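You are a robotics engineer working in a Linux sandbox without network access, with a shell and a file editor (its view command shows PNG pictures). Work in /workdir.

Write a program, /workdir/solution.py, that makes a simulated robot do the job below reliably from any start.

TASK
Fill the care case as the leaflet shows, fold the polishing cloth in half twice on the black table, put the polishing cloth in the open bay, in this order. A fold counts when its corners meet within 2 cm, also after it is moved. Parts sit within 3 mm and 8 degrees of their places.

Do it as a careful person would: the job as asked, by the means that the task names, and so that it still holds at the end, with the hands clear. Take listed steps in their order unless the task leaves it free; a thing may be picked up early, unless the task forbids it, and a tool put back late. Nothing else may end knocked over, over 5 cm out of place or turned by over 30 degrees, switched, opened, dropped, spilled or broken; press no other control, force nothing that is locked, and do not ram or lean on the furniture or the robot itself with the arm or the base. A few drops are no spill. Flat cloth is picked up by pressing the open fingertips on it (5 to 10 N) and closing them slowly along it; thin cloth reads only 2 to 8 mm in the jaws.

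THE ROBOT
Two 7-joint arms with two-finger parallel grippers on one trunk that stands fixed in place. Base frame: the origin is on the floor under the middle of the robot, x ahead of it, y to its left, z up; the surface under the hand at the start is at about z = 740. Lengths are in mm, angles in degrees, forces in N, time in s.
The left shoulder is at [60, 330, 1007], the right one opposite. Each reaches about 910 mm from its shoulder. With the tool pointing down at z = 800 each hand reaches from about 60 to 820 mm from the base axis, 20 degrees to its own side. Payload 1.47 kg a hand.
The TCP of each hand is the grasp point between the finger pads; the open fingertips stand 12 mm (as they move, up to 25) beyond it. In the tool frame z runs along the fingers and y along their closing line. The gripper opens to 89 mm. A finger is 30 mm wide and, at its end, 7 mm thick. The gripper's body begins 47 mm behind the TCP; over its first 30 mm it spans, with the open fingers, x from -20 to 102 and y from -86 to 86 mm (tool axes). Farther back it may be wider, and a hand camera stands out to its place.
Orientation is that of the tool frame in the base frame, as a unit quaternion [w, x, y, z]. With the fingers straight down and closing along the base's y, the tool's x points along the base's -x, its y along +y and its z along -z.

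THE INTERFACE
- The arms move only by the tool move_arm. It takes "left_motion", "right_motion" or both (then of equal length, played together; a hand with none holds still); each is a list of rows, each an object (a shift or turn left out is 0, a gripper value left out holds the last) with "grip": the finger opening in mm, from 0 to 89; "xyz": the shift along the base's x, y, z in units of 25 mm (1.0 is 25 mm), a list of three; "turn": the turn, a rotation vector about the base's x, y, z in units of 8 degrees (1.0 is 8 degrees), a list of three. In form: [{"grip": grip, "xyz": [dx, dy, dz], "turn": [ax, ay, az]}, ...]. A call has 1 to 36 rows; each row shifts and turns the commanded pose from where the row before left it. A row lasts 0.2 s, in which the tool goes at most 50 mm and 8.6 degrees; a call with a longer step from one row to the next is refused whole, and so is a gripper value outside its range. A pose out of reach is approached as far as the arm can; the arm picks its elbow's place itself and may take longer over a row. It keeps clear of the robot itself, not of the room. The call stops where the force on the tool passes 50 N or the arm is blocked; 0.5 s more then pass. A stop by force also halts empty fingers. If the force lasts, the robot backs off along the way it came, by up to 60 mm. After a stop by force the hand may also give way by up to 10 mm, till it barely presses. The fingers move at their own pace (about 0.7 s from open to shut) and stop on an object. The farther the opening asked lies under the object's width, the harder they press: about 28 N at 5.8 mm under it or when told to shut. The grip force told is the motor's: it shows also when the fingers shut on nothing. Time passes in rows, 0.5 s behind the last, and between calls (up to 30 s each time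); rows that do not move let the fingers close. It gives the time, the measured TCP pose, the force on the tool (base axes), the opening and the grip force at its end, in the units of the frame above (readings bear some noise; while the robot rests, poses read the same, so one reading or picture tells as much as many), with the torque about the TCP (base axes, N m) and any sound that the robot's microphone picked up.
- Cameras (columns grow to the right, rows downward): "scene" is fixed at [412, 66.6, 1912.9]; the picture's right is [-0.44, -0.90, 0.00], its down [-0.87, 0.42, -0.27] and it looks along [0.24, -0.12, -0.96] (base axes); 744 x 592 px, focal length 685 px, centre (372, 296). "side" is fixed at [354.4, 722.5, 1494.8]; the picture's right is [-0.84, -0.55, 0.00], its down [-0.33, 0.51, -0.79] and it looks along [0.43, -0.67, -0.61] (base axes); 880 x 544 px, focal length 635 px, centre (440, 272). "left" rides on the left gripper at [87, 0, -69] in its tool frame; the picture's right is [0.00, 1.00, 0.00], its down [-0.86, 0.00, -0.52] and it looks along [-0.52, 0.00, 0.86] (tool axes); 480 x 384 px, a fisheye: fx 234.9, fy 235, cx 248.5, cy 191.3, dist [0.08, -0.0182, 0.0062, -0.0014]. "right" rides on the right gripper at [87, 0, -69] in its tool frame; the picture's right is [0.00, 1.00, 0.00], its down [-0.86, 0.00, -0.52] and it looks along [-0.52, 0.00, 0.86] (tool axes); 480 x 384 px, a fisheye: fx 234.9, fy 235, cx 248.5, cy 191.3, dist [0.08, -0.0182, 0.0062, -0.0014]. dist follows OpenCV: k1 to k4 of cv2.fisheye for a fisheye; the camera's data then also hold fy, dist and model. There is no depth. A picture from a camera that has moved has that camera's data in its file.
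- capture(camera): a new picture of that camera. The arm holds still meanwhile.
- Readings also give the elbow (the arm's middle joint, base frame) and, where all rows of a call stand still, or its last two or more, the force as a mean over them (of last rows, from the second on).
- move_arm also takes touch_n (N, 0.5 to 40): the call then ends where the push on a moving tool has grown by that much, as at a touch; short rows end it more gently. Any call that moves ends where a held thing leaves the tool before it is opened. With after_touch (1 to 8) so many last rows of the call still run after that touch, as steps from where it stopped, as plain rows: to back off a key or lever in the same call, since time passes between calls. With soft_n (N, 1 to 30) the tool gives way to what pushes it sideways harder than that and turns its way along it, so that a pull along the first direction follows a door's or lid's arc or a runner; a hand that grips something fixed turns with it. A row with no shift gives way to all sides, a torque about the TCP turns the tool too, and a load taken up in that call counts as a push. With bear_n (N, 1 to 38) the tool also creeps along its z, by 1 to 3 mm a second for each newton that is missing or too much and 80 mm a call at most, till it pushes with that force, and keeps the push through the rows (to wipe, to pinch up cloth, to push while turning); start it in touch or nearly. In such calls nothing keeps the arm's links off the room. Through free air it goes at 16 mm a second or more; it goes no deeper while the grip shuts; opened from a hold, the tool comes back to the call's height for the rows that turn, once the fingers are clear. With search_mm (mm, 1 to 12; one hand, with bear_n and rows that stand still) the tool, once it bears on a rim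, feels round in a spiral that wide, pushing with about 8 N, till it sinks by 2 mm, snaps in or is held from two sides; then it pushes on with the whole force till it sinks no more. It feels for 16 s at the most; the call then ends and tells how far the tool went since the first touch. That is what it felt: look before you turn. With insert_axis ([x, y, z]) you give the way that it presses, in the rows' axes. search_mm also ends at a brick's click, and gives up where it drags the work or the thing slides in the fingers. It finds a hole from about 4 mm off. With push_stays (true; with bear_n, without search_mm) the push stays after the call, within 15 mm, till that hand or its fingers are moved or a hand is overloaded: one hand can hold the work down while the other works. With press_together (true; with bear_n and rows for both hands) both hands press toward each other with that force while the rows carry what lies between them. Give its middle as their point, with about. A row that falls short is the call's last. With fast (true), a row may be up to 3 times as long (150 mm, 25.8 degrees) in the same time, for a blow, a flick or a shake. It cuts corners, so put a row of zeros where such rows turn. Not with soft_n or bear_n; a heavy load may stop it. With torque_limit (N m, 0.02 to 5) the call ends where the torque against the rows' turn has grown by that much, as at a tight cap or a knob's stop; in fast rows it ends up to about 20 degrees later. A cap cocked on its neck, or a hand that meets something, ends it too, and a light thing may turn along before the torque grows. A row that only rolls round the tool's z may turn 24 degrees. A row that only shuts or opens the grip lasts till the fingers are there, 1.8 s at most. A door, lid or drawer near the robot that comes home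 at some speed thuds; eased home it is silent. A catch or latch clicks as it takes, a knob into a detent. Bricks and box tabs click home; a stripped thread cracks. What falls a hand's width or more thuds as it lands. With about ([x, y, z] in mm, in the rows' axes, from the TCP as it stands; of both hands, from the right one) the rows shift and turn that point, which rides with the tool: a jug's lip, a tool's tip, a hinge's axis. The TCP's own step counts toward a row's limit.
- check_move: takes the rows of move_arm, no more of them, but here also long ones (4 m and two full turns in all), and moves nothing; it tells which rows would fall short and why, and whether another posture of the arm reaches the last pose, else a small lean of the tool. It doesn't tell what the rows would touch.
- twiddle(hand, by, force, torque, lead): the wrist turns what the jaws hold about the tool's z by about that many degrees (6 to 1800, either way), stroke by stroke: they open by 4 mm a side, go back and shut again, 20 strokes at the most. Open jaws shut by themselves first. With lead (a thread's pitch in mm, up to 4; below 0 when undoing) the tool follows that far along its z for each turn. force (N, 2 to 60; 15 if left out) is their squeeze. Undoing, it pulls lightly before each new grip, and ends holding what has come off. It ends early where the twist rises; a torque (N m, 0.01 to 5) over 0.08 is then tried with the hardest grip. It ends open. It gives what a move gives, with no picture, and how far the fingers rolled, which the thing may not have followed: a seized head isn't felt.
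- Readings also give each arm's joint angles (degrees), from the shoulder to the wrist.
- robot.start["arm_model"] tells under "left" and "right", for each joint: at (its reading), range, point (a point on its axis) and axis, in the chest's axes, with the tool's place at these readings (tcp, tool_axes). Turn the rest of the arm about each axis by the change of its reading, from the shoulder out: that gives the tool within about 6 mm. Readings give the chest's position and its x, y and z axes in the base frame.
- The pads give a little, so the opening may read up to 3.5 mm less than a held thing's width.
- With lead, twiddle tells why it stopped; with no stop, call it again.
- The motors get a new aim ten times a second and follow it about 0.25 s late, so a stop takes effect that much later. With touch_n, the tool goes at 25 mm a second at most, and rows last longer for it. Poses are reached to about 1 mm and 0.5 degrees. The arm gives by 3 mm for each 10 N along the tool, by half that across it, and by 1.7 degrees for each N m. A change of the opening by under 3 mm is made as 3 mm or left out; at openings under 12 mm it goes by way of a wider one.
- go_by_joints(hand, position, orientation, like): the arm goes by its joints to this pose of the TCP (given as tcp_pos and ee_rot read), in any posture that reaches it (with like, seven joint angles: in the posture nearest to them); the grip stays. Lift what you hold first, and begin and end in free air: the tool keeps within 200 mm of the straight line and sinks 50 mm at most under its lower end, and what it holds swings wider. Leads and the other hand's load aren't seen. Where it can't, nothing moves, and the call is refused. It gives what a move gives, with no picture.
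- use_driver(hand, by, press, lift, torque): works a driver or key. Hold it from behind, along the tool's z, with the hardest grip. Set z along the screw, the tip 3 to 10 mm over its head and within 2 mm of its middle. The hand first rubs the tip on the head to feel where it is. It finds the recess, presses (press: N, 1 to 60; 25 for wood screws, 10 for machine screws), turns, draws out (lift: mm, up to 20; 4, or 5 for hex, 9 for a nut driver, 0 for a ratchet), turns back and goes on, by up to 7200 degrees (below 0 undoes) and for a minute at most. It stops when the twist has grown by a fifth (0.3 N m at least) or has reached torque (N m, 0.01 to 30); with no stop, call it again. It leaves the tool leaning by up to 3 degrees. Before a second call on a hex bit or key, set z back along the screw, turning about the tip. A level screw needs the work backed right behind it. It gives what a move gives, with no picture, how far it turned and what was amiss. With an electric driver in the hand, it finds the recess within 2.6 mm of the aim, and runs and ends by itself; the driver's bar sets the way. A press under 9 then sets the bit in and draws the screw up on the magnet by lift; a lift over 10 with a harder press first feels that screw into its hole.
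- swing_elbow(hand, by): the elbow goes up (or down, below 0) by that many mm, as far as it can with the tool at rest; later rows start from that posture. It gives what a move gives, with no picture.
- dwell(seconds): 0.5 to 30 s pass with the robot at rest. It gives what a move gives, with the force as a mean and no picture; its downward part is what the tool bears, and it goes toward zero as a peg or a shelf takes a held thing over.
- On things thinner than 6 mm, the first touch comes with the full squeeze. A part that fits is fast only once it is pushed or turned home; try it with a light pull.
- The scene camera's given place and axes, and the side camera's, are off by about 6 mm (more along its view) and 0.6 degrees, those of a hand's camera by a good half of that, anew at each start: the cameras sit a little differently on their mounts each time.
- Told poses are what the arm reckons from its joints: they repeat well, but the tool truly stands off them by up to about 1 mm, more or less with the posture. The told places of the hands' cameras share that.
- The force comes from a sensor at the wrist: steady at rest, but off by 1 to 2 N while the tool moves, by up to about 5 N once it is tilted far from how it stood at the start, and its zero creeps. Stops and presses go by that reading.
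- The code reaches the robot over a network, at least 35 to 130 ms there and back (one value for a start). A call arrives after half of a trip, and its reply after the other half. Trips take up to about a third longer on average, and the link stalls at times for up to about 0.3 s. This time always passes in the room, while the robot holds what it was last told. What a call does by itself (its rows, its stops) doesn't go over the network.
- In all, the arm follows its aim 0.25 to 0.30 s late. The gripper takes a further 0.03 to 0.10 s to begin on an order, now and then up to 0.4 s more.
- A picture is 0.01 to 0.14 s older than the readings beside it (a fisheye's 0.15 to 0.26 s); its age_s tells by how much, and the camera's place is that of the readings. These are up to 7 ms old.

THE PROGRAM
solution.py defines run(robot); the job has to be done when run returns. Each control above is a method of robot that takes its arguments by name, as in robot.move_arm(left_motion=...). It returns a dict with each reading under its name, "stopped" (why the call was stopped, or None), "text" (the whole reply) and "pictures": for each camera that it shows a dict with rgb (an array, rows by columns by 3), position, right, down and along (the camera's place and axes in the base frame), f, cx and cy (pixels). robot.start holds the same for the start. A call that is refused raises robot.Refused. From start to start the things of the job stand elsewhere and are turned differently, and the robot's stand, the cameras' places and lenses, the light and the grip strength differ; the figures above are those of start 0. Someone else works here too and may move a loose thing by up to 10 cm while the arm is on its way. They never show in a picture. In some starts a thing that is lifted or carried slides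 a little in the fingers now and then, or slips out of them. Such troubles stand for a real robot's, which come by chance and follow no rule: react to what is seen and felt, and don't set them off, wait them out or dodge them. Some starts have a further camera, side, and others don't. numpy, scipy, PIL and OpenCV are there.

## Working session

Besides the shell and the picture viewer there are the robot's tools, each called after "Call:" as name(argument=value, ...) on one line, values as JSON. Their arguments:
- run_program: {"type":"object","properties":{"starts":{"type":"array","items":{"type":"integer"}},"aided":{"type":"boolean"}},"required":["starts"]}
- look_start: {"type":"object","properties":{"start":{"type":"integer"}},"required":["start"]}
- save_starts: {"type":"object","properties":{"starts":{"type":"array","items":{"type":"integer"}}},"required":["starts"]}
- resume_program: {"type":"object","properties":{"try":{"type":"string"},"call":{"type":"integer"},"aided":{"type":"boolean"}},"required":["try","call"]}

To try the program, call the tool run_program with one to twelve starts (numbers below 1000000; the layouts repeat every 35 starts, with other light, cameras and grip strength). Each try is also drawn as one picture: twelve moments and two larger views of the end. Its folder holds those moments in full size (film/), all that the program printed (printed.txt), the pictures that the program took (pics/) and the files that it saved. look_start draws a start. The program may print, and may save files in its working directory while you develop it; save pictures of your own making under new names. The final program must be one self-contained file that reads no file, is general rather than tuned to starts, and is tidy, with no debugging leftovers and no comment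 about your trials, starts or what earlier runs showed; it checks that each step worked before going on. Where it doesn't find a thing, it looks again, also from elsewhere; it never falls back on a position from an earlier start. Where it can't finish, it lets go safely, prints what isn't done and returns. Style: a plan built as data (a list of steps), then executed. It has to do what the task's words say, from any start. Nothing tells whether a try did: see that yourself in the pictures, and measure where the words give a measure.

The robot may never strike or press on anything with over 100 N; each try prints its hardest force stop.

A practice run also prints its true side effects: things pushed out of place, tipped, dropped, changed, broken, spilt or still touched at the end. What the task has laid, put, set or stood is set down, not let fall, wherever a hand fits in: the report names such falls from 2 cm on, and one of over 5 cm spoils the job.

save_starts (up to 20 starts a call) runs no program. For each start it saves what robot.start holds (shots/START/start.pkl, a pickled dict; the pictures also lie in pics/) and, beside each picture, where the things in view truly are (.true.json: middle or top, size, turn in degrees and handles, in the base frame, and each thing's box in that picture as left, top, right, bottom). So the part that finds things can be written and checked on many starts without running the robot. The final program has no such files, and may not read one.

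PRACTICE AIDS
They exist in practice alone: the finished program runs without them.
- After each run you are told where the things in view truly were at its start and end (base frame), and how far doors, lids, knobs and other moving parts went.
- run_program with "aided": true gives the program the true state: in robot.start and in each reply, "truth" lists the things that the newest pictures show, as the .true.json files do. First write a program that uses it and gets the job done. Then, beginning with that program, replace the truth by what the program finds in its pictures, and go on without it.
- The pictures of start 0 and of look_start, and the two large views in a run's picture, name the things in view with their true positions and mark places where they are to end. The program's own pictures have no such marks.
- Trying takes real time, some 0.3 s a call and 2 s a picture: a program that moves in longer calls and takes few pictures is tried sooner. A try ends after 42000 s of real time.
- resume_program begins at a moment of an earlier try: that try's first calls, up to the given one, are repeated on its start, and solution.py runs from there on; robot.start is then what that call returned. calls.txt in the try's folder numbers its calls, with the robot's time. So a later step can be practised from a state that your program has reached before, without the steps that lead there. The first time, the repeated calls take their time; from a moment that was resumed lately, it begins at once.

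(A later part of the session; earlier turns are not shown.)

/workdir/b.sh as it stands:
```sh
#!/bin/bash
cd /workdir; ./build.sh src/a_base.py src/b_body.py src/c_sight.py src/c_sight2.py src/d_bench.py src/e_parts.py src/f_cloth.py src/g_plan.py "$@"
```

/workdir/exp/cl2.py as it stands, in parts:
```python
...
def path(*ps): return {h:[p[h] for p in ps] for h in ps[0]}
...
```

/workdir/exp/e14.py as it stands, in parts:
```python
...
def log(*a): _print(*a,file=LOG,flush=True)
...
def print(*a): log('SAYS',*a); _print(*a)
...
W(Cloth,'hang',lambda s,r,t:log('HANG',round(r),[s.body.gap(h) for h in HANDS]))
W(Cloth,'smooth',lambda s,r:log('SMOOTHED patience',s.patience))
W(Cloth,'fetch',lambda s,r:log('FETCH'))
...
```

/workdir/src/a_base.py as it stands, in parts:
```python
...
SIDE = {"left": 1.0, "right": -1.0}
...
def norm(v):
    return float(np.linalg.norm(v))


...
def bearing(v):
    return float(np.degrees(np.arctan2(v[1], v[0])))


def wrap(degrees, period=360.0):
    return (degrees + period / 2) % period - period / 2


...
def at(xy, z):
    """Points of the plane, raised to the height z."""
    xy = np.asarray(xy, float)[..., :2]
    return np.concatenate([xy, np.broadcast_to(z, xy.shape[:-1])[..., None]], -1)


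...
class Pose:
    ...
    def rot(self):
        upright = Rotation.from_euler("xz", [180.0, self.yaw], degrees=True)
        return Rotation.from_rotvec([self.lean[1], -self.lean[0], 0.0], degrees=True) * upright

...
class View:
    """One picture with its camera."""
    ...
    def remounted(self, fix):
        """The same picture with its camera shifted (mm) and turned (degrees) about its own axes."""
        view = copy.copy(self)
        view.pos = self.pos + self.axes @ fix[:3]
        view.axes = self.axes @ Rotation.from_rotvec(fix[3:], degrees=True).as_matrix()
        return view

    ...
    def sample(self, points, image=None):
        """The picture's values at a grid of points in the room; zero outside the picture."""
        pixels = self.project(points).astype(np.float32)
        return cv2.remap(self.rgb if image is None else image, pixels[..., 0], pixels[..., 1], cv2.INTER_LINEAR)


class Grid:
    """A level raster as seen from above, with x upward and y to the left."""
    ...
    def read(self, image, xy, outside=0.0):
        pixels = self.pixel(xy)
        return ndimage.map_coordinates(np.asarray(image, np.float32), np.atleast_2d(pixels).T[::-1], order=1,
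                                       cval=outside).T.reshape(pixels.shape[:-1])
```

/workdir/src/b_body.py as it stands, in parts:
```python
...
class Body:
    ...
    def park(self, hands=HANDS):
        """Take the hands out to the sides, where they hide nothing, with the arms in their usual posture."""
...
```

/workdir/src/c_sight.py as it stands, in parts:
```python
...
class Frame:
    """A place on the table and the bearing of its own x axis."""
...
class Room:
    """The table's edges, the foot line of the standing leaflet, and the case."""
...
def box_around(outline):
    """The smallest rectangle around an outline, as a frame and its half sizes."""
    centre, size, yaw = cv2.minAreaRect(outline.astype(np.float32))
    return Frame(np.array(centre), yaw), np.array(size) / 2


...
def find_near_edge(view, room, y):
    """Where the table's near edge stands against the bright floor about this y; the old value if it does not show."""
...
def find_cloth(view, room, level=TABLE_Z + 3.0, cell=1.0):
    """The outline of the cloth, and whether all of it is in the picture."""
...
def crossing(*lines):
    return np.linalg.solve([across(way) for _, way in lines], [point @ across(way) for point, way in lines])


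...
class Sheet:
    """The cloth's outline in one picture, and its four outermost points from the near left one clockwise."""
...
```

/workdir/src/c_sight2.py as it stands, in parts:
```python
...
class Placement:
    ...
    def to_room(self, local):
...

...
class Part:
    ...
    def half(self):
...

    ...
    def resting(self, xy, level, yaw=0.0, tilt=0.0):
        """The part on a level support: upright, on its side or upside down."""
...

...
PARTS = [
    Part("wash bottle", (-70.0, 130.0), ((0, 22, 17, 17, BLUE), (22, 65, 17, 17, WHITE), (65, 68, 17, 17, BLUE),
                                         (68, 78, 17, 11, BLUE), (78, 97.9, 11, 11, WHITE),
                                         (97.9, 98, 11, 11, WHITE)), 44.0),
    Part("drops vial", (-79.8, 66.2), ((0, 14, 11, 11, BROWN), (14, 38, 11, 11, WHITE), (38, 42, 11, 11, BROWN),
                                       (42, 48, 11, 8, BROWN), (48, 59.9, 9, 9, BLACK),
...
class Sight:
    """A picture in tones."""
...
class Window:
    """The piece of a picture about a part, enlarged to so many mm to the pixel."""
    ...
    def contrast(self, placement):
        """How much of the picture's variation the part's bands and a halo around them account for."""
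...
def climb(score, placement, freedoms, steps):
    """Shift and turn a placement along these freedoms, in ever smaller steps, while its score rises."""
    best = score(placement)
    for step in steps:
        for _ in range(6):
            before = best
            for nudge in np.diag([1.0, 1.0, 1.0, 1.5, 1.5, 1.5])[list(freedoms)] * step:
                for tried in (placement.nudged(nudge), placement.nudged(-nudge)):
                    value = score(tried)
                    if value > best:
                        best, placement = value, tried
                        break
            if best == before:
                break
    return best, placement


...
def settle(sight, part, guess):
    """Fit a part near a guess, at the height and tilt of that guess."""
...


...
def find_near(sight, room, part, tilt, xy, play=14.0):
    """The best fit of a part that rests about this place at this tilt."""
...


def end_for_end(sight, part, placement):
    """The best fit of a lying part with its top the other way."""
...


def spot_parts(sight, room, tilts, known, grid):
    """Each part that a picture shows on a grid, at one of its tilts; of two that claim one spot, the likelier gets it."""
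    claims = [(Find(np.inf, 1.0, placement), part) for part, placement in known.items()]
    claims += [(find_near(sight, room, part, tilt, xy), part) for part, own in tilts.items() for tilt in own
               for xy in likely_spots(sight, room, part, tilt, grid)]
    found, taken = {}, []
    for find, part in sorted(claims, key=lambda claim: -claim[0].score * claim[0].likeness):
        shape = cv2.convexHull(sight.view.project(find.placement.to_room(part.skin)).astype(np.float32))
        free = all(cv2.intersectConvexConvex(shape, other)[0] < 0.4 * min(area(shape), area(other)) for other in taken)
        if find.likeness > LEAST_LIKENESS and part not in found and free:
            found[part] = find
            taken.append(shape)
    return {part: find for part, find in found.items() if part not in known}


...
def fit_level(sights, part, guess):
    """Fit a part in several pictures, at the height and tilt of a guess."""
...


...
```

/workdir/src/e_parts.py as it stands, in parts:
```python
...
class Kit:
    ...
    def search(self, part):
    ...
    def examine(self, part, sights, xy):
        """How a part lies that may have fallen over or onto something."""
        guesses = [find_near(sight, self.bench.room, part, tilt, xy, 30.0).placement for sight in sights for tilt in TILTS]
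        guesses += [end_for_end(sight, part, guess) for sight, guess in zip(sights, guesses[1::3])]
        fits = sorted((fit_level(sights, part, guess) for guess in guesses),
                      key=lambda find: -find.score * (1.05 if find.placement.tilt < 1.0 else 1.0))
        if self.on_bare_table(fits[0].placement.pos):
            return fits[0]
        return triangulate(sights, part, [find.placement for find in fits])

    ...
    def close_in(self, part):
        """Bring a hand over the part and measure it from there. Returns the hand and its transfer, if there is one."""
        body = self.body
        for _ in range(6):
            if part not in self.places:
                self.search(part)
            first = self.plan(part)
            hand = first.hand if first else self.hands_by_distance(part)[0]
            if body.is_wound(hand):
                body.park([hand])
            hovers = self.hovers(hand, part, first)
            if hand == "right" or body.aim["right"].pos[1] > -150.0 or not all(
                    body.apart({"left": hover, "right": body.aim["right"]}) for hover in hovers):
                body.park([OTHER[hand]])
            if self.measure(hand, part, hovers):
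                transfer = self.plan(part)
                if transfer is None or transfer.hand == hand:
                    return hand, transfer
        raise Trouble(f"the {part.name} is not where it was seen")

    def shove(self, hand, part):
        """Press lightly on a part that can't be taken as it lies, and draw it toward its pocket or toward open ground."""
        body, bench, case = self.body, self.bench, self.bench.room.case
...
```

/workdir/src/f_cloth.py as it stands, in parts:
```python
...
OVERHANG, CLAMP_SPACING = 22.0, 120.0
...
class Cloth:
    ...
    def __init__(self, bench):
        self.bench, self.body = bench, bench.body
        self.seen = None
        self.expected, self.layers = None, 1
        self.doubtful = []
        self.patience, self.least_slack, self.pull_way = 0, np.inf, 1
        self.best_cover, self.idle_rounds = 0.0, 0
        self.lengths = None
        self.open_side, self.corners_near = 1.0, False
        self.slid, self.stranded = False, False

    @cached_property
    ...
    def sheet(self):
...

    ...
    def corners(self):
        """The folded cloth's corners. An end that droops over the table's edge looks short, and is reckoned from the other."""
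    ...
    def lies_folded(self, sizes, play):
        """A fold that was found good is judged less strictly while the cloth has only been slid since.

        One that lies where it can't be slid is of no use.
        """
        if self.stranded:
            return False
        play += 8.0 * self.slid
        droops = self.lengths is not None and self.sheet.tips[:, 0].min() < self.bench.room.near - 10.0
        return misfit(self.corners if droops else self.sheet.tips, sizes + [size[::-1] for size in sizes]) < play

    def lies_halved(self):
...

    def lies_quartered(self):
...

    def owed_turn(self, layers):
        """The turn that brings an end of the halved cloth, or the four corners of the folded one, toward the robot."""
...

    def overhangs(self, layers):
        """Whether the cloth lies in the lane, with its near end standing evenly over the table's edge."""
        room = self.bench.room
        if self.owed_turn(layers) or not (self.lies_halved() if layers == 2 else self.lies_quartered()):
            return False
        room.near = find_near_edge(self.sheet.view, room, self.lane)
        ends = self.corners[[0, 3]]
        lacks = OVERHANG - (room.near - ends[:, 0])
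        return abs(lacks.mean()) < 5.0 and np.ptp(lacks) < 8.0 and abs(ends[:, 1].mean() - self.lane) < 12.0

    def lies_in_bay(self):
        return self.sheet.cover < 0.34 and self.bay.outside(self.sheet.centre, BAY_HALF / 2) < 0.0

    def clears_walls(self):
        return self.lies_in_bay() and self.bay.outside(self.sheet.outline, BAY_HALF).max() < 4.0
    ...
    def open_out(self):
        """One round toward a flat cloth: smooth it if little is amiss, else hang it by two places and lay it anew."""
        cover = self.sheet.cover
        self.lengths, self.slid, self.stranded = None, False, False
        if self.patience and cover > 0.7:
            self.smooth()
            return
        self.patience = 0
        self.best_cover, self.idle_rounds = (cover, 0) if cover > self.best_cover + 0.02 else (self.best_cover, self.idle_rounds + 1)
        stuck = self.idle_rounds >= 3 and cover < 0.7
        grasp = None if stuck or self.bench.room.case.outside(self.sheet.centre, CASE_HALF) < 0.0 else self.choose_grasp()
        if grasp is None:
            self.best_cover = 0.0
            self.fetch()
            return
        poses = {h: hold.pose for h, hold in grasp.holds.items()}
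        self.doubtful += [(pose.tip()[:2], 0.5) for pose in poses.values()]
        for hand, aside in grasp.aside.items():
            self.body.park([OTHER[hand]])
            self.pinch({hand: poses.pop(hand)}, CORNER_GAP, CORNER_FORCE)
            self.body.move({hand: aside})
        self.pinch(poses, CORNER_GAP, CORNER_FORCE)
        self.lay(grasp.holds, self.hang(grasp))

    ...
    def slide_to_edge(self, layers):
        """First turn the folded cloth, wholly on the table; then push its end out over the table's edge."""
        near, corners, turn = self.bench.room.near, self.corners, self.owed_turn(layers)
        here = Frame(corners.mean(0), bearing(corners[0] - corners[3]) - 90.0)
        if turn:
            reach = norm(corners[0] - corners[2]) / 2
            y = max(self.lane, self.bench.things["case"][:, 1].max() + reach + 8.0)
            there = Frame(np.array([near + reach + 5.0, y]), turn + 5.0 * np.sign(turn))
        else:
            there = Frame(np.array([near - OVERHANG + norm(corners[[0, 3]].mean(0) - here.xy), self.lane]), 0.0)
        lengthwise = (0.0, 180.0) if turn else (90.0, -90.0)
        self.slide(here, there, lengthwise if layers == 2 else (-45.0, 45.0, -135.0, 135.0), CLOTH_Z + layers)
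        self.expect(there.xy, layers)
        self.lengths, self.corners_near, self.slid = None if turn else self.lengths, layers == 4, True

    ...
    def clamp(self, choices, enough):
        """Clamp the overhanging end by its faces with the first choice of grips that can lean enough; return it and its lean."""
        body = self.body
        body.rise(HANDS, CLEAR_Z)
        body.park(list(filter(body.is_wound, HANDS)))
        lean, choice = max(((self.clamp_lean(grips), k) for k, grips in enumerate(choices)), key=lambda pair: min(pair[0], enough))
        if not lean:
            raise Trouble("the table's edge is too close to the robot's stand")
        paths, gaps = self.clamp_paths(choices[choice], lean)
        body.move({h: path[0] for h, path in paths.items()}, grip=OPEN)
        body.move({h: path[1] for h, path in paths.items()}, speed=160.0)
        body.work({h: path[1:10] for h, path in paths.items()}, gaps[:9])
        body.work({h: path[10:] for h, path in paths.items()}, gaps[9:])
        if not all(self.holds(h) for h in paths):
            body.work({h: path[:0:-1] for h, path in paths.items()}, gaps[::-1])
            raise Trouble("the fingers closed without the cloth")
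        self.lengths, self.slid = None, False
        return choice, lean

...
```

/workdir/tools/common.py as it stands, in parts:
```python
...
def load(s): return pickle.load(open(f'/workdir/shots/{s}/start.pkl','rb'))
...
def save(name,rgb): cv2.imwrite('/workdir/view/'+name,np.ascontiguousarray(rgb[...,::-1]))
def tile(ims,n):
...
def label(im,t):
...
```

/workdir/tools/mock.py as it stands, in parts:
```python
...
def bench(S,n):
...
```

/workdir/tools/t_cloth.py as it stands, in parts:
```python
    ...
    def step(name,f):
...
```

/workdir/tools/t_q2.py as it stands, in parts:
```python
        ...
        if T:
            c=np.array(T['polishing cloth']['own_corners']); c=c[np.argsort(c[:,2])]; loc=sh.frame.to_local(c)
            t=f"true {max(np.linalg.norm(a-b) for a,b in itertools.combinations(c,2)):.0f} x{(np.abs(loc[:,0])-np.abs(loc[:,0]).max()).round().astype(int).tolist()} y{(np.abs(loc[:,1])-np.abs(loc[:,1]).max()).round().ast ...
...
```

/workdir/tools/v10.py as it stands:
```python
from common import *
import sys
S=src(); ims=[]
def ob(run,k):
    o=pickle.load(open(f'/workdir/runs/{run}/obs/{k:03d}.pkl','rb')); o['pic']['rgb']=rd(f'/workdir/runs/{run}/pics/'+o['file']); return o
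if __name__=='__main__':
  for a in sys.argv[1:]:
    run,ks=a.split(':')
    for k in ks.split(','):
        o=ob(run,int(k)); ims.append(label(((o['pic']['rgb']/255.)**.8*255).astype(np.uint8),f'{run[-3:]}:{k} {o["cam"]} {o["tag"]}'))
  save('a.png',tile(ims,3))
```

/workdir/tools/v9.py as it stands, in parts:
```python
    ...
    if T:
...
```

```bash
cd /workdir/tools; cat > t_ex2.py <<'E'
from v10 import *
import re,sys,types
np.set_printoptions(precision=1,suppress=True)
P=S.PARTS[5]; R=[]
for run in sorted(glob.glob('/workdir/runs/02[3-8]_*'))[int(sys.argv[1])::2]:
    run=os.path.basename(run)
    if not os.path.exists(f'/workdir/runs/{run}/log.txt'): continue
    ks=[];n=0
    for l in open(f'/workdir/runs/{run}/log.txt'):
        m=re.match(r'  pic (\d+) (\w+) measure',l)
        if m: ks.append(int(m[1]))
        m=re.match(r'MEASURE (groove brush) (\w+) True \[(.*?), (.*?), (.*?)\] tilt (\d+)',l)
        if m and n<8 and float(m[5])<760:
            n+=1
            os_=[ob(run,k) for k in ks[-2:]]
            xy=np.array([float(m[3]),float(m[4])])
            r=os_[0].get('room') or dict(near=195,case=(np.array([600,-900.]),0.)); room=S.Room(r['near'],-715,775,None,S.Frame(*r['case']))
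            si=[S.Sight(S.View(o['pic']).remounted(o['mount'])) for o in os_]
            G=[S.find_near(s,room,P,t,xy,30.).placement for s in si for t in S.TILTS]
            G+=[S.end_for_end(s,P,g) for s,g in zip(si,G[1::3])]
            rows=[]
            for g in G:
                f=S.fit_level(si,P,g); p=f.placement
                own=[S.settle(s,P,p) for s in si]
                c=np.mean([S.Window(s,P,p,8.,1.).contrast(p) for s in si])
                rows.append((round(p.tilt),S.bearing(p.up),p.pos,f.score,c,np.mean([o.score for o in own]),np.linalg.norm(own[0].placement.pos-own[1].placement.pos)))
            R.append((run,ks[-1],m[2],int(m[6]),rows))
pickle.dump(R,open(f'/tmp/ex{sys.argv[1]}.pkl','wb'))
E
(python t_ex2.py 0 &); python t_ex2.py 1; sleep 20; cat > t_ex3.py <<'E'
import pickle,numpy as np
R=pickle.load(open('/tmp/ex0.pkl','rb'))+pickle.load(open('/tmp/ex1.pkl','rb'))
print(len(R))
for name,f in (('score',lambda r:r[3]),('own',lambda r:r[5]),('m.15',lambda r:r[3]/(1e-3-r[4])**.15),('m.3',lambda r:r[3]/(1e-3-r[4])**.3)):
    out={0:[],90:[]}
    for run,k,h,t,rows in R:
        b={x:max(f(r) for r in rows if r[0]==x) for x in (0,90,180)}
        out[t].append((round(b[90]/b[0],2),round(b[180]/b[0],2)))
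    print(name,'upright: lying/up',sorted(x[0] for x in out[0])[-8:],'down/up',sorted(x[1] for x in out[0])[-3:],'\n   lying',sorted(x[0] for x in out[90]))
E
python t_ex3.py
```

```text
58
score upright: lying/up [np.float64(0.99), np.float64(1.0), np.float64(1.0), np.float64(1.0), np.float64(1.04), np.float64(1.04), np.float64(1.14), np.float64(1.23)] down/up [np.float64(0.28), np.float64(0.31), np.float64(0.4)] 
   lying [np.float64(1.07), np.float64(1.12), np.float64(1.21), np.float64(1.26), np.float64(1.29), np.float64(1.3), np.float64(1.36), np.float64(1.39), np.float64(1.54), np.float64(1.79), np.float64(1.87), np.float64(1.9), np.float64(2.64)]
own upright: lying/up [np.float64(1.16), np.float64(1.16), np.float64(1.17), np.float64(1.18), np.float64(1.18), np.float64(1.19), np.float64(1.25), np.float64(1.26)] down/up [np.float64(0.33), np.float64(0.33), np.float64(0.43)] 
   lying [np.float64(1.13), np.float64(1.2), np.float64(1.21), np.float64(1.26), np.float64(1.26), np.float64(1.27), np.float64(1.28), np.float64(1.29), np.float64(1.38), np.float64(1.63), np.float64(1.75), np.float64(1.76), np.float64(2.75)]
m.15 upright: lying/up [np.float64(0.92), np.float64(0.92), np.float64(0.94), np.float64(0.94), np.float64(0.97), np.float64(0.97), np.float64(1.06), np.float64(1.16)] down/up [np.float64(0.3), np.float64(0.31), np.float64(0.42)] 
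   lying [np.float64(0.97), np.float64(1.15), np.float64(1.21), np.float64(1.23), np.float64(1.26), np.float64(1.27), np.float64(1.35), np.float64(1.42), np.float64(1.57), np.float64(1.86), np.float64(1.96), np.float64(1.98), np.float64(2.67)]
m.3 upright: lying/up [np.float64(0.88), np.float64(0.88), np.float64(0.89), np.float64(0.9), np.float64(0.9), np.float64(0.91), np.float64(0.99), np.float64(1.1)] down/up [np.float64(0.3), np.float64(0.32), np.float64(0.44)] 
   lying [np.float64(0.94), np.float64(1.18), np.float64(1.2), np.float64(1.22), np.float64(1.23), np.float64(1.24), np.float64(1.35), np.float64(1.45), np.float64(1.61), np.float64(1.92), np.float64(2.07), np.float64(2.07), np.float64(2.71)]
```

```bash
cd /workdir/tools; cat > t_ex4.py <<'E'
from v10 import *
np.set_printoptions(precision=2,suppress=True,linewidth=200)
R=pickle.load(open('/tmp/ex0.pkl','rb'))+pickle.load(open('/tmp/ex1.pkl','rb'))
P=S.PARTS[5]
def felt(sight,p):
    p=S.settle(sight,P,p).placement
    side=12.*np.sign(p.rot.apply([0,1,0])[2])
    zs=np.arange(-30.,2.,1.)
    pts=p.to_room(np.array([[[x,side,z] for x in np.linspace(-28,28,15)] for z in zs]))
    t=np.median(sight.view.sample(pts,sight.tones),1)
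    edge=np.max(np.flatnonzero(t[:,1]-t[0,1]>-0.2)) if (t[:,1]-t[0,1]>-0.2).any() else 0
    return t,edge
res=[]
for run,k,h,t,rows in R:
    os_=[ob(run,j) for j in (k-1,k)]
    si=[S.Sight(S.View(o['pic']).remounted(o['mount'])) for o in os_]
    L=sorted([r for r in rows if r[0]==90],key=lambda r:-r[3]); up=max(r[3] for r in rows if r[0]==0)
    other=next((r for r in L if abs(S.wrap(r[1]-L[0][1]))>90),None)
    out=[]
    for r in (L[0],other):
        if r is None: continue
        p=P.resting(r[2][:2],740.,r[1]+90,90.); v=[]
        for s in si:
            tt,e=felt(s,p)
            b=tt[:,0]; step=np.abs(b[3:]-b[:-3]); neutral=np.abs(tt[:,1]-tt[0,1])<.15
            strip=tt[13:19]; v.append((round(float(np.median(strip[:,0])),2),round(float(np.median(strip[:,1])),2),round(float(step[6:15].max()),2)))
        out.append((round(r[3]/up,2),v))
    res.append((t,-out[0][0],run[-3:],k,h[0],out))
for r in sorted(res):
    if r[0]==90 or r[1]<-.9: print(r[0],*r[2:5],str(r[5]).replace('np.float64',''))
E
python t_ex4.py
```

```text
0 221 34 r [((1.23), [(0.1, -0.0, 0.04), (0.03, -0.02, 0.04)]), ((0.96), [(-0.88, 0.02, 0.58), (-1.08, 0.02, 0.56)])]
0 218 40 l [((1.14), [(-1.52, 0.12, 0.46), (-0.47, 0.01, 0.1)]), ((0.81), [(-0.05, -0.0, 0.04), (-0.25, -0.0, 0.05)])]
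0 213 41 r [((1.04), [(0.12, -0.02, 0.03), (-0.07, -0.0, 0.03)]), ((0.95), [(-1.8, 0.07, 0.36), (-1.12, 0.05, 0.39)])]
0 248 36 l [((1.04), [(-0.0, -0.01, 0.03), (-0.21, 0.01, 0.05)]), ((0.98), [(-1.47, 0.12, 0.62), (-0.35, 0.01, 0.12)])]
0 217 56 r [((1.0), [(-0.08, -0.01, 0.05), (-0.03, -0.01, 0.03)]), ((0.95), [(-0.26, -0.02, 0.09), (-1.2, 0.0, 0.48)])]
0 223 36 l [((1.0), [(-1.5, 0.08, 0.51), (-0.7, 0.02, 0.23)]), ((0.83), [(-0.0, -0.02, 0.02), (-0.11, -0.01, 0.06)])]
0 248 38 r [((1.0), [(0.12, -0.01, 0.02), (-0.05, 0.04, 0.05)]), ((0.89), [(-1.85, 0.13, 0.4), (-1.06, 0.12, 0.36)])]
0 225 37 l [((0.99), [(0.08, -0.02, 0.02), (-0.33, 0.02, 0.06)]), ((0.86), [(-1.08, 0.08, 0.4), (-0.74, 0.04, 0.14)])]
0 208 35 r [((0.98), [(-0.09, 0.01, 0.05), (-0.09, -0.01, 0.04)]), ((0.96), [(-1.43, 0.14, 0.4), (-0.4, 0.01, 0.07)])]
0 211 39 r [((0.95), [(-0.03, -0.02, 0.05), (0.03, -0.01, 0.04)]), ((0.95), [(-0.93, 0.04, 0.51), (-1.82, 0.11, 0.47)])]
0 223 38 r [((0.95), [(-1.85, 0.11, 0.49), (-0.67, 0.04, 0.31)]), ((0.88), [(0.08, -0.01, 0.02), (-0.08, 0.01, 0.04)])]
0 207 35 r [((0.94), [(0.03, 0.01, 0.02), (-0.12, 0.01, 0.03)]), ((0.94), [(-1.89, 0.14, 0.45), (-0.63, 0.03, 0.24)])]
0 207 33 l [((0.93), [(-0.02, -0.01, 0.03), (-0.56, -0.0, 0.05)]), ((0.89), [(-1.92, 0.13, 0.47), (-1.35, 0.05, 0.38)])]
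0 213 39 l [((0.93), [(-0.03, 0.0, 0.03), (-0.21, 0.0, 0.04)]), ((0.87), [(-1.47, 0.1, 0.42), (-0.41, 0.01, 0.1)])]
0 218 42 r [((0.93), [(-1.93, 0.1, 0.49), (-1.25, -0.01, 0.36)]), ((0.91), [(0.09, 0.0, 0.01), (-0.5, -0.06, 0.04)])]
0 224 32 r [((0.93), [(0.05, 0.01, 0.03), (-0.07, 0.0, 0.06)]), ((0.81), [(-1.23, 0.08, 0.66), (-1.63, 0.08, 0.48)])]
0 206 39 r [((0.91), [(-0.01, 0.0, 0.02), (0.06, -0.0, 0.05)]), ((0.89), [(-1.54, 0.13, 0.48), (-0.38, 0.02, 0.17)])]
0 211 37 l [((0.91), [(-0.11, -0.01, 0.03), (-0.36, -0.01, 0.11)]), ((0.89), [(0.14, -0.98, 1.03), (-0.01, -0.02, 0.08)])]
0 214 38 r [((0.91), [(0.07, -0.01, 0.04), (0.03, -0.02, 0.05)]), ((0.75), [(-1.51, 0.12, 0.41), (-0.48, 0.01, 0.24)])]
0 216 32 r [((0.91), [(-0.27, 0.02, 0.07), (-0.72, 0.02, 0.17)]), ((0.88), [(-0.76, -0.18, 0.85), (-0.07, -0.0, 0.03)])]
0 220 42 r [((0.91), [(-1.49, -0.57, 1.2), (-1.07, 0.05, 0.46)]), ((0.88), [(-0.01, 0.02, 0.03), (-0.19, 0.01, 0.04)])]
90 248 43 r [((2.64), [(-0.4, 0.01, 0.42), (-0.5, 0.04, 0.47)]), ((2.16), [(-0.48, 0.04, 0.06), (-0.43, 0.05, 0.06)])]
90 248 47 r [((1.9), [(-1.02, 0.07, 1.11), (-1.08, 0.09, 0.8)]), ((1.68), [(-0.3, -0.0, 0.05), (-0.38, 0.01, 0.05)])]
90 248 51 r [((1.87), [(-0.98, 0.05, 0.97), (-1.12, 0.09, 0.7)]), ((1.65), [(-0.27, -0.01, 0.05), (-0.4, 0.01, 0.08)])]
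90 206 44 r [((1.79), [(-0.9, 0.07, 0.84), (-0.73, 0.05, 0.21)]), ((1.42), [(-0.09, 0.01, 0.03), (-0.04, -0.01, 0.07)])]
90 248 45 l [((1.54), [(-0.67, 0.07, 0.55), (-0.61, 0.05, 0.59)]), ((1.38), [(-0.79, 0.09, 0.39), (-1.67, 0.07, 0.52)])]
90 222 42 l [((1.39), [(-0.48, -0.0, 0.51), (-0.59, 0.01, 0.56)]), ((1.17), [(-0.6, -0.01, 0.35), (-1.71, 0.08, 0.38)])]
90 222 46 l [((1.36), [(-0.51, 0.03, 0.53), (-0.62, 0.01, 0.5)]), ((1.14), [(-0.55, 0.02, 0.38), (-1.69, 0.1, 0.62)])]
90 222 40 r [((1.3), [(-0.54, 0.01, 0.47), (-0.72, 0.06, 0.73)]), ((1.11), [(-0.91, 0.01, 0.57), (-0.53, 0.05, 0.06)])]
90 222 44 r [((1.29), [(-0.52, 0.01, 0.46), (-0.77, 0.04, 0.81)]), ((1.11), [(-0.87, -0.02, 0.51), (-0.57, 0.05, 0.11)])]
90 222 48 r [((1.26), [(-0.53, 0.01, 0.42), (-0.75, 0.05, 0.9)]), ((1.09), [(-0.89, -0.02, 0.62), (-0.53, 0.05, 0.07)])]
90 248 49 l [((1.21), [(-1.12, -0.03, 0.55), (-0.58, 0.03, 0.59)]), ((1.13), [(-1.48, -0.02, 0.29), (-0.71, 0.04, 0.26)])]
90 206 42 l [((1.12), [(-0.62, 0.02, 1.06), (-0.69, 0.02, 0.78)]), ((0.64), [(0.76, 0.32, 0.35), (0.13, -0.01, 0.58)])]
90 248 41 r [((1.07), [(-1.43, 0.07, 1.46), (-1.63, 0.46, 0.75)]), ((0.99), [(-0.01, 0.01, 0.02), (-0.89, -0.07, 0.13)])]
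```

```bash
cd /workdir
python - <<'E'
p='src/c_sight2.py'; s=open(p).read()
s=s.replace('''def spot_parts(sight''','''def shows_felt(sight, part, placement):
    """Whether the dark strip along the upper face of a lying brush ends in a sharp edge, as no shadow does."""
    placement = settle(sight, part, placement).placement
    upper = (part.half[1] - 1.0) * np.sign(placement.rot.apply([0.0, 1.0, 0.0])[2])
    places = np.array([[[x, upper, z] for x in np.linspace(-28.0, 28.0, 15)] for z in np.arange(-5.0, 7.0) - part.height / 2])
    brightness = np.median(sight.view.sample(placement.to_room(places), sight.tones)[..., 0], 1)
    return np.abs(brightness[3:] - brightness[:-3]).max() > 0.18


def credit(sights, part, find):
    """A fit's score, with a bonus for standing upright and a cut for a lying brush whose felt does not show."""
    if part.long and abs(find.placement.tilt - 90.0) < 1.0:
        return find.score * (1.0 if all(shows_felt(sight, part, find.placement) for sight in sights) else 0.7)
    return find.score * (1.05 if find.placement.tilt < 1.0 else 1.0)


def spot_parts(sight''')
open(p,'w').write(s)
p='src/e_parts.py'; s=open(p).read()
s=s.replace('''        fits = sorted((fit_level(sights, part, guess) for guess in guesses),
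                      key=lambda find: -find.score * (1.05 if find.placement.tilt < 1.0 else 1.0))
''','''        fits = sorted((fit_level(sights, part, guess) for guess in guesses), key=partial(credit, sights, part), reverse=True)
''')
s=s.replace('''        for _ in range(6):
            if part not in self.places:
                self.search(part)''','''        for looks in range(6):
            if part not in self.places:
                self.search(part)''')
s=s.replace('''                if transfer is None or transfer.hand == hand:
                    return hand, transfer
''','''                if transfer is None or transfer.hand == hand:
                    return hand, transfer
                if looks >= 2:
                    body.park([hand])
                    return transfer.hand, transfer
''')
s=s.replace('''        """Bring a hand over the part and measure it from there. Returns the hand and its transfer, if there is one."""''','''        """Bring a hand over the part and measure it from there. Returns the hand and its transfer, if there is one.

        The hand that will take the part measures it, unless each hand's measure keeps calling for the other.
        """''')
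open(p,'w').write(s)

p='src/f_cloth.py'; s=open(p).read()
s=s.replace("        self.slid, self.stranded = False, False\n","        self.slides, self.stranded = 0, False\n")
s=s.replace("play += 8.0 * self.slid\n","play += 8.0 * bool(self.slides)\n")
s=s.replace("self.lengths, self.slid, self.stranded = None, False, False","self.lengths, self.slides, self.stranded = None, 0, False")
s=s.replace("self.lengths, self.corners_near, self.slid = None if turn else self.lengths, layers == 4, True","self.lengths, self.corners_near, self.slides = None if turn else self.lengths, layers == 4, self.slides + 1")
s=s.replace("self.lengths, self.slid = None, False","self.lengths, self.slides = None, 0")
old=s[s.index('    def overhangs(self'):s.index('    def lies_in_bay')]
new='''    def overhangs(self, layers):
        """Whether the cloth lies in the lane, with its near end standing evenly over the table's edge.

        A cloth that many slides have not set right is judged less and less strictly.
        """
        room = self.bench.room
        if self.owed_turn(layers) or not (self.lies_halved() if layers == 2 else self.lies_quartered()):
            return False
        room.near = find_near_edge(self.sheet.view, room, self.lane)
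        lacks = OVERHANG - (room.near - self.corners[[0, 3], 0])
        misses = np.abs([lacks.mean() / 5.0, np.ptp(lacks) / 8.0, (self.corners[:, 1].mean() - self.lane) / 12.0])
        return misses.max() < 1.0 + 0.2 * max(self.slides - 4, 0)

'''
s=s.replace(old,new)
open(p,'w').write(s)
E
grep -n "slid\b" src/*.py exp/e14.py; grep -n "^from\|^import" src/a_base.py; cd tools;  (python t_ex.py 0 > /tmp/e0.txt 2>&1 &); timeout 560 python t_ex.py 1 > /tmp/e1.txt 2>&1; sleep 15; cat /tmp/e0.txt /tmp/e1.txt | grep -c '^ok'; cat /tmp/e0.txt /tmp/e1.txt | grep -v '^ok'; python v9.py 028_start248 028_start227 028_start223 028_start226 028_start217 028_start218 028_start220 028_start221 028_start224
```

```text
src/c_sight2.py:290:    return settle(sight, part, max(map(window.slide, guesses), key=lambda slid: slid[0])[1])
src/f_cloth.py:122:        """A fold that was found good is judged less strictly while the cloth has only been slid since.
src/f_cloth.py:124:        One that lies where it can't be slid is of no use.
5:import copy
6:import itertools
7:from collections.abc import Callable
8:from dataclasses import dataclass, field, replace
9:from functools import cached_property, partial
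11:import cv2
12:import numpy as np
13:from scipy import ndimage
14:from scipy.optimize import least_squares
15:from scipy.spatial import KDTree
16:from scipy.spatial.transform import Rotation
79
start213 41 brush r logged t0 old [388.6 255.3 753. ] t90 b150 L0.83 new [385.2 260.3 759. ] t0 b0 L0.75
start215 42 brush r logged t22 old [ 619.  -435.6  823.7] t137 b-19 L0.02 new [ 539.6 -374.1  776.5] t22 b114 L0.61
start222 42 brush l logged t90 old [551.3 115.7 753. ] t90 b132 L0.92 new [543.5 123.  753. ] t90 b-47 L0.92
start222 46 brush l logged t90 old [550.7 114.9 753. ] t90 b132 L0.94 new [543.7 122.  753. ] t90 b-47 L0.93
start248 45 brush l logged t90 old [390.4 233.6 753. ] t90 b150 L0.85 new [381.  239.2 753. ] t90 b-32 L0.83
start248 49 brush l logged t90 old [379.  240.1 753. ] t90 b-166 L0.90 new [368.4 237.4 753. ] t90 b15 L0.81
start223 36 brush l logged t0 old [431.2 493.3 753. ] t90 b-176 L0.81 new [425.5 497.7 759. ] t0 b0 L0.76
```

View /workdir/view/a.png

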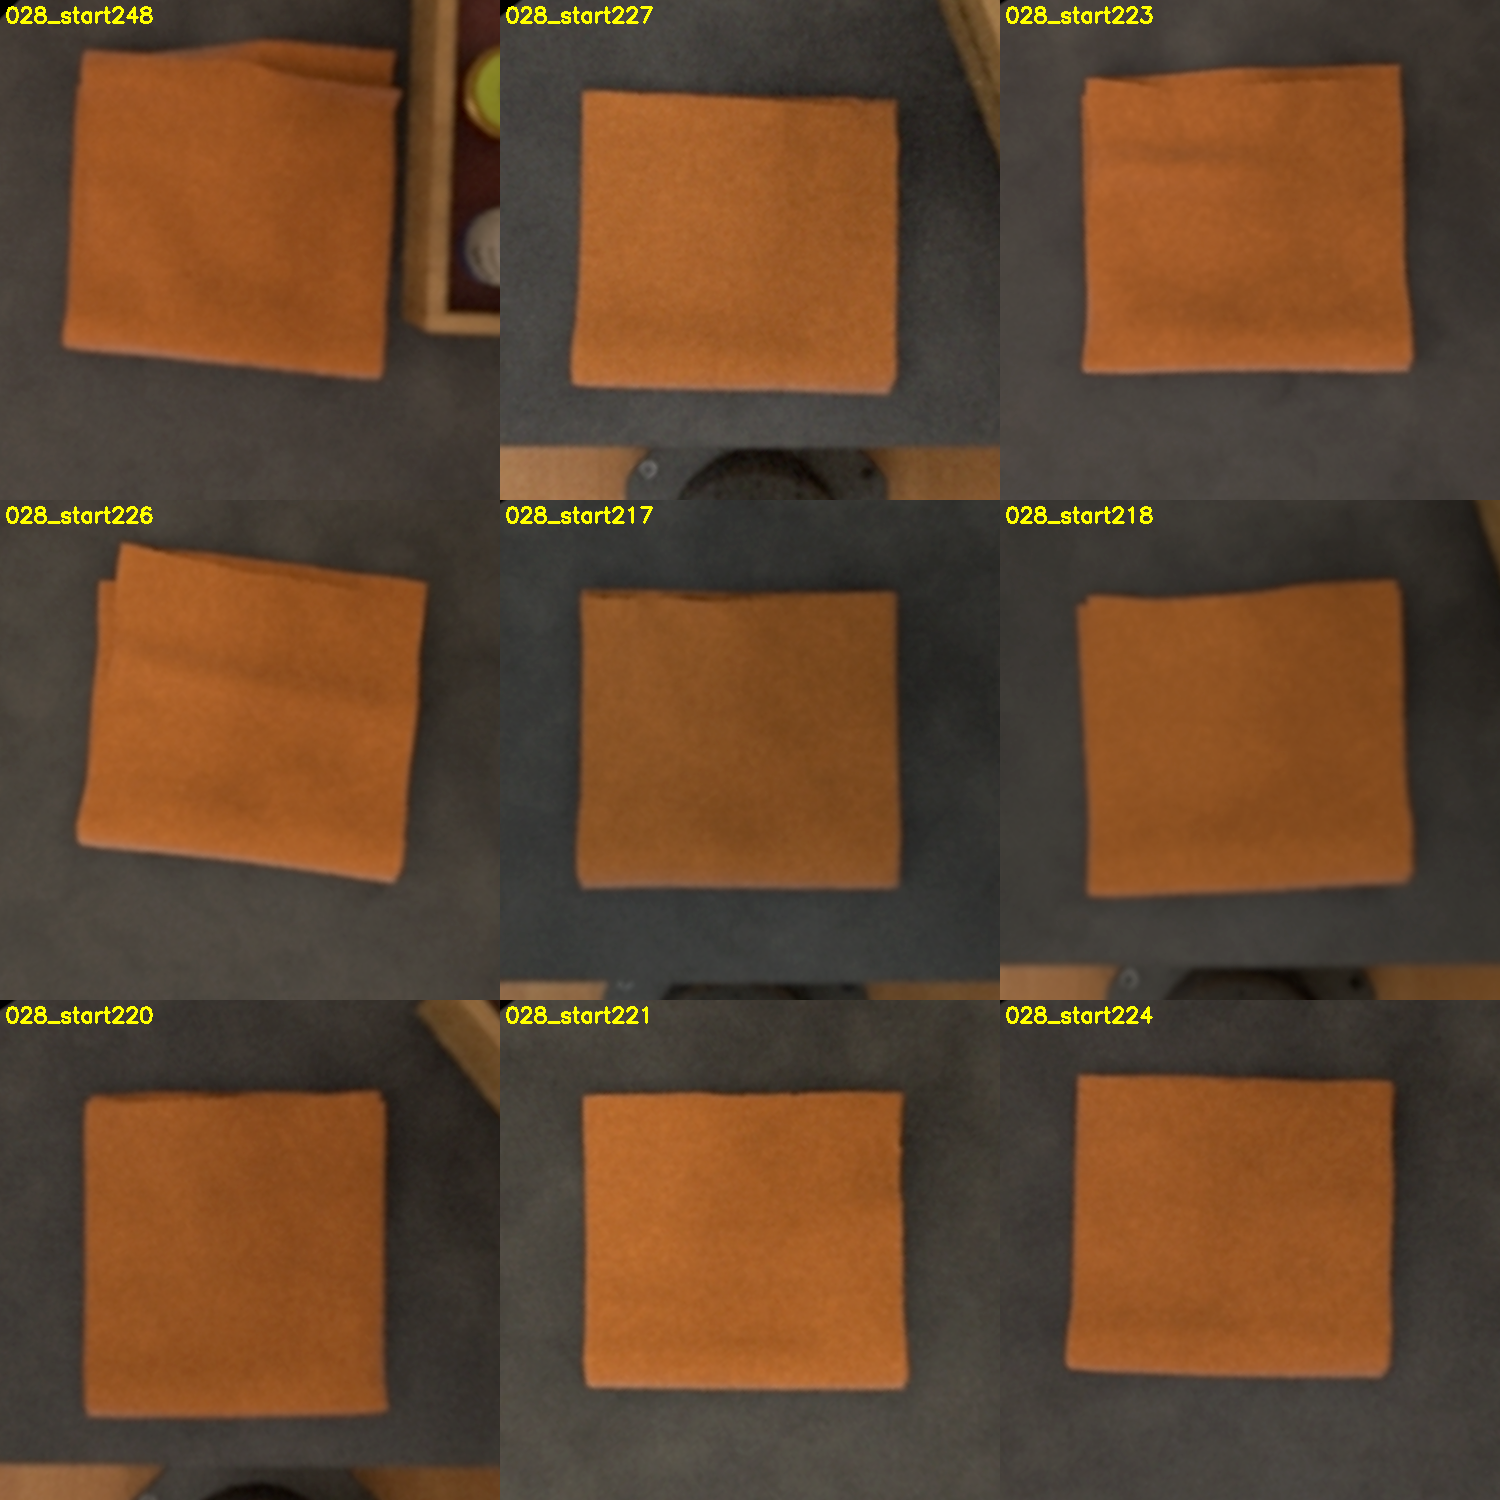

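```bash
cd /workdir/tools; cat > v11.py <<'E'
from v10 import *
import re
ims=[]
for a in sys.argv[1:]:
    run,n=a.split(':')
    L=open(f'/workdir/runs/{run}/log.txt').read().split('\n'); ks=[]
    for i,l in enumerate(L):
        m=re.match(r'SEEN (\d) .* pic (\d+)',l)
        if m: ks.append((int(m[2]),int(m[1])))
    for k,lay in ks[-int(n):]:
        o=ob(run,k); v=S.View(o['pic']).remounted(o['mount']); r=o['room']
        room=S.Room(r['near'],-715,775,None,S.Frame(*r['case']))
        z=746 if k!=ks[-1][0] else 754
        out,_=S.find_cloth(v,room,z); c=S.box_around(out)[0].xy
        h=190. if lay<4 else 125.
        g=S.Grid(c,h,h/240); im=v.sample(S.at(g.xy,z)); im=((im/255.)**.8*255).astype(np.uint8)
        ims.append(label(im,f'{run[-3:]}:{k}'))
save('a.png',tile(ims,3))
E
grep -E "SEEN|SLID|OVERH|OPEN SIDE|DID|CLAMP|FAR|LANDI|PINCH" ../runs/028_start227/log.txt | tail -28 | cut -c1-170; python v11.py 028_start227:9
```

```text
SEEN 1 [303, 283, 280, 292] whole [303, 283, 280, 292] D -30 0.95 pic 52 t831 r3920
SEEN 1 [313, 284, 304, 294] whole [313, 293, 310, 294] D -6 0.99 pic 53 t853 r3992
  PINCH [44.0, 10.0] [2.3, 2.3]
OPEN SIDE -1.0
DID fold the cloth t877 r4161
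SEEN 2 [155, 298, 155, 298] whole [155, 298, 155, 298] D 0 0.5 pic 54 t887 r4184
SLID (2,)
SEEN 2 [293, 156, 294, 153] whole [293, 156, 294, 153] D 3 0.5 pic 55 t913 r4278
SLID (2,)
SEEN 2 [289, 154, 300, 148] whole [295, 154, 300, 149] D 6 0.49 pic 56 t927 r4328
OVERHANGS [[-22, 84], [273, 78], [277, -78], [-27, -71]] near 391.1
OVERHANGS [[-21, 84], [273, 78], [277, -78], [-27, -71]] near 391.1
CLAMP (0, 32) {'left': ([96, 90], 2.3), 'right': ([-24, -90], 2.7)}
FAR [[574.8, 110.1], [573.5, -46.8]] [429, -24, 875]
DID fold the cloth again t956 r4502
SEEN 4 [144, 154, 143, 157] whole [144, 154, 143, 157] D 1 0.25 pic 58 t967 r4521
SLID (4,)
SEEN 4 [144, 155, 145, 153] whole [144, 155, 145, 153] D 1 0.25 pic 59 t987 r4616
SLID (4,)
SEEN 4 [141, 153, 164, 153] whole [141, 153, 164, 153] D -15 0.25 pic 60 t1002 r4673
OVERHANGS [[-21, 77], [124, 81], [126, -79], [-22, -74]] near 391.7
OVERHANGS [[-21, 77], [124, 81], [126, -79], [-22, -74]] near 391.8
LANDINGS [(90.0, 0, 111, [19, 7]), (-90.0, 0, -69, [19, 7])]
CLAMP (0, 32) {'right': ([71, 90], 4.2)}
DID put the cloth in the bay t1035 r4859
SEEN 4 [201, 183, 142, 186] whole [201, 187, 145, 186] D 6 0.3 pic 62 t1040 r4868
DID draw the cloth off the bay's walls t1048 r4916
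SEEN 4 [149, 164, 137, 156] whole [149, 171, 141, 156] D 4 0.26 pic 63 t1052 r4924
```

View /workdir/view/a.png

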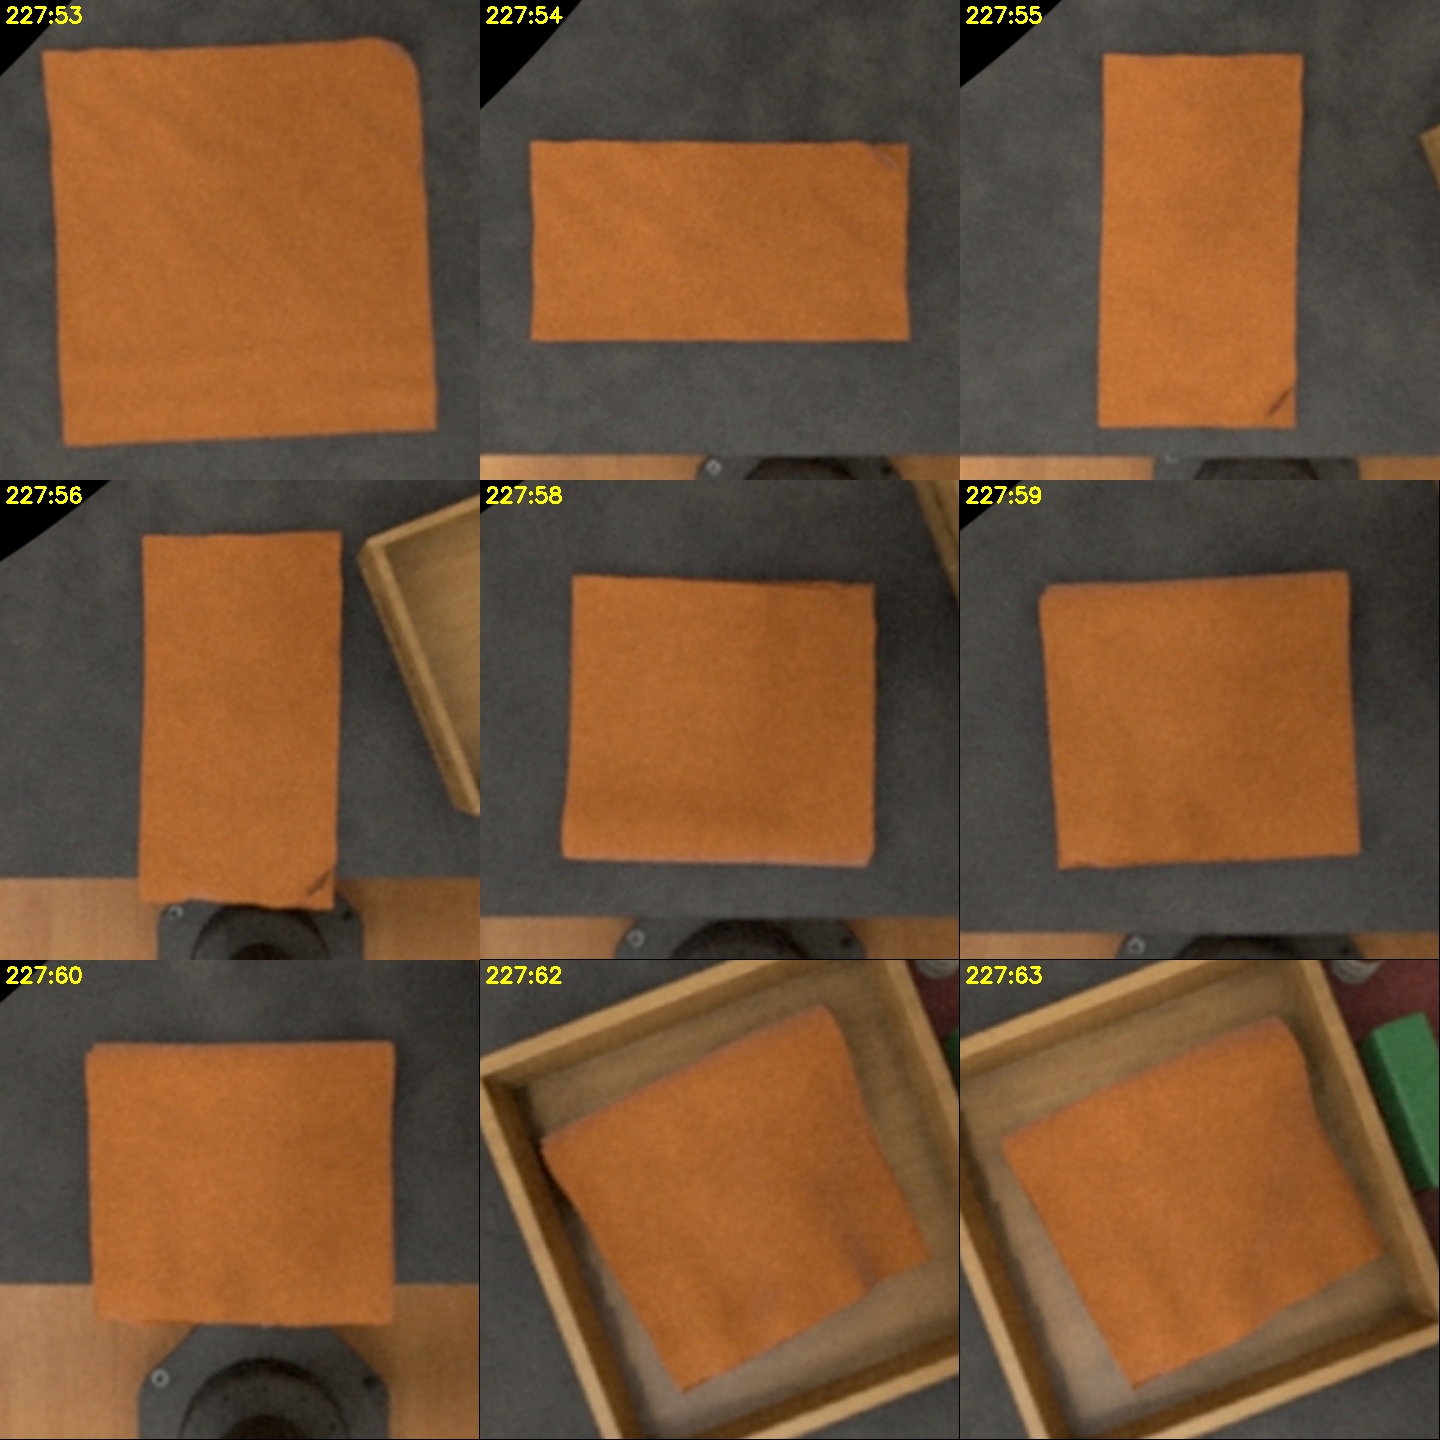

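```bash
cd /workdir/tools; cat > t_ear.py <<'E'
from v10 import *
import re
np.set_printoptions(precision=0,suppress=True)
ims=[]
for run in sorted(glob.glob('/workdir/runs/02[3-8]_*')):
    run=os.path.basename(run)
    if not os.path.exists(f'/workdir/runs/{run}/log.txt'): continue
    L=open(f'/workdir/runs/{run}/log.txt').read().split('\n'); seq=[]; acts=''; show=False
    for l in L:
        if l.startswith('HANG'): acts+='H'
        if l.startswith('SMOOTHED'): acts+='s'
        if l.startswith('OPEN SIDE'): seq.append('FOLD')
        m=re.match(r'SEEN 1 .* D -?\d+ ([\d.]+) pic (\d+)',l)
        if m and float(m[1])>0.88:
            o=ob(run,int(m[2])); v=S.View(o['pic']).remounted(o['mount']); r=o.get('room') or dict(near=195,case=(np.array([600,-900.]),0.))
            room=S.Room(r['near'],-715,775,None,S.Frame(*r['case']))
            sh=S.Sheet(v,S.find_cloth(v,room,743.)[0])
            try: sharp=np.array([S.crossing(sh.edge(k-1,.65,.93),sh.edge(k,.07,.35)) for k in range(4)])
            except Exception: continue
            b=np.array([np.linalg.norm(sh.ring-p,axis=1).min() for p in sharp]); bb=np.linalg.norm(sharp-sh.tips,axis=1)
            T=[t for t in o['truth'] if t['name']=='polishing cloth']; k=int(np.argmax(bb))
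            d=f"/{min(np.linalg.norm(np.array(c[:2])-sharp[k]) for c in T[0]['own_corners']):.0f}" if T else ''
            seq.append(f"{acts}:{m[2]}[{k}:{b[k]:.0f},{bb[k]:.0f}{d}]" if bb.max()>6.5 else f'{acts}:ok'); acts=''
            if bb.max()>6.5: show=True
    if show: print(run,*seq)
E
python t_ear.py
```

```text
026_start205 HHHHHss:58[3:8,8] s:59[3:8,7] s:60[3:7,7] s:61[3:7,7] s:62[3:7,7] sH:64[1:7,8] s:ok FOLD
026_start206 H:52[3:8,8] s:53[3:6,7] s:54[3:7,7] s:55[3:7,7] s:56[3:7,7] sH:ok s:ok s:ok FOLD
026_start207 Hss:43[0:7,8] s:ok s:ok FOLD
026_start208 HHH:43[3:8,8] s:ok s:ok s:ok s:ok s:ok sH:50[2:3,9] s:ok s:ok FOLD
026_start212 Hss:46[0:9,8] s:47[0:8,8] s:48[0:10,10] s:ok s:ok s:ok s:ok FOLD
026_start213 Hs:48[2:1,28] s:ok s:ok s:ok s:ok s:ok FOLD
026_start215 Hs:ok s:ok s:ok s:ok sH:56[1:9,10] s:57[1:6,9] s:ok FOLD
026_start216 H:38[0:7,9] s:ok s:ok s:ok FOLD
028_start217 HHHHHs:ok s:68[3:1,29] s:ok s:ok sH:ok :ok s:ok s:ok s:ok FOLD
028_start218 Hs:49[0:7,7] s:ok sH:ok s:ok s:ok s:ok FOLD
028_start220 HHs:50[1:11,14] s:51[1:10,13] s:52[1:7,10] s:ok :56[1:5,8] Hss:60[1:7,7] s:ok FOLD
028_start221 HHHs:43[1:14,16] s:44[1:13,13] s:45[1:14,14] s:46[1:13,16] sH:ok s:ok FOLD
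028_start223 H:ok s:45[0:7,7] s:ok s:ok s:ok s:ok FOLD
028_start224 Hs:39[3:11,11] s:ok s:ok FOLD
028_start225 HHs:50[3:6,7] s:51[2:6,7] s:52[2:6,7] s:53[2:5,7] FOLD
028_start226 H:43[0:6,8] s:ok s:ok FOLD
028_start227 HHHHH:52[2:19,23] s:53[2:15,14] FOLD
028_start248 H:ok s:ok s:79[0:7,7] s:80[0:6,7] FOLD
```

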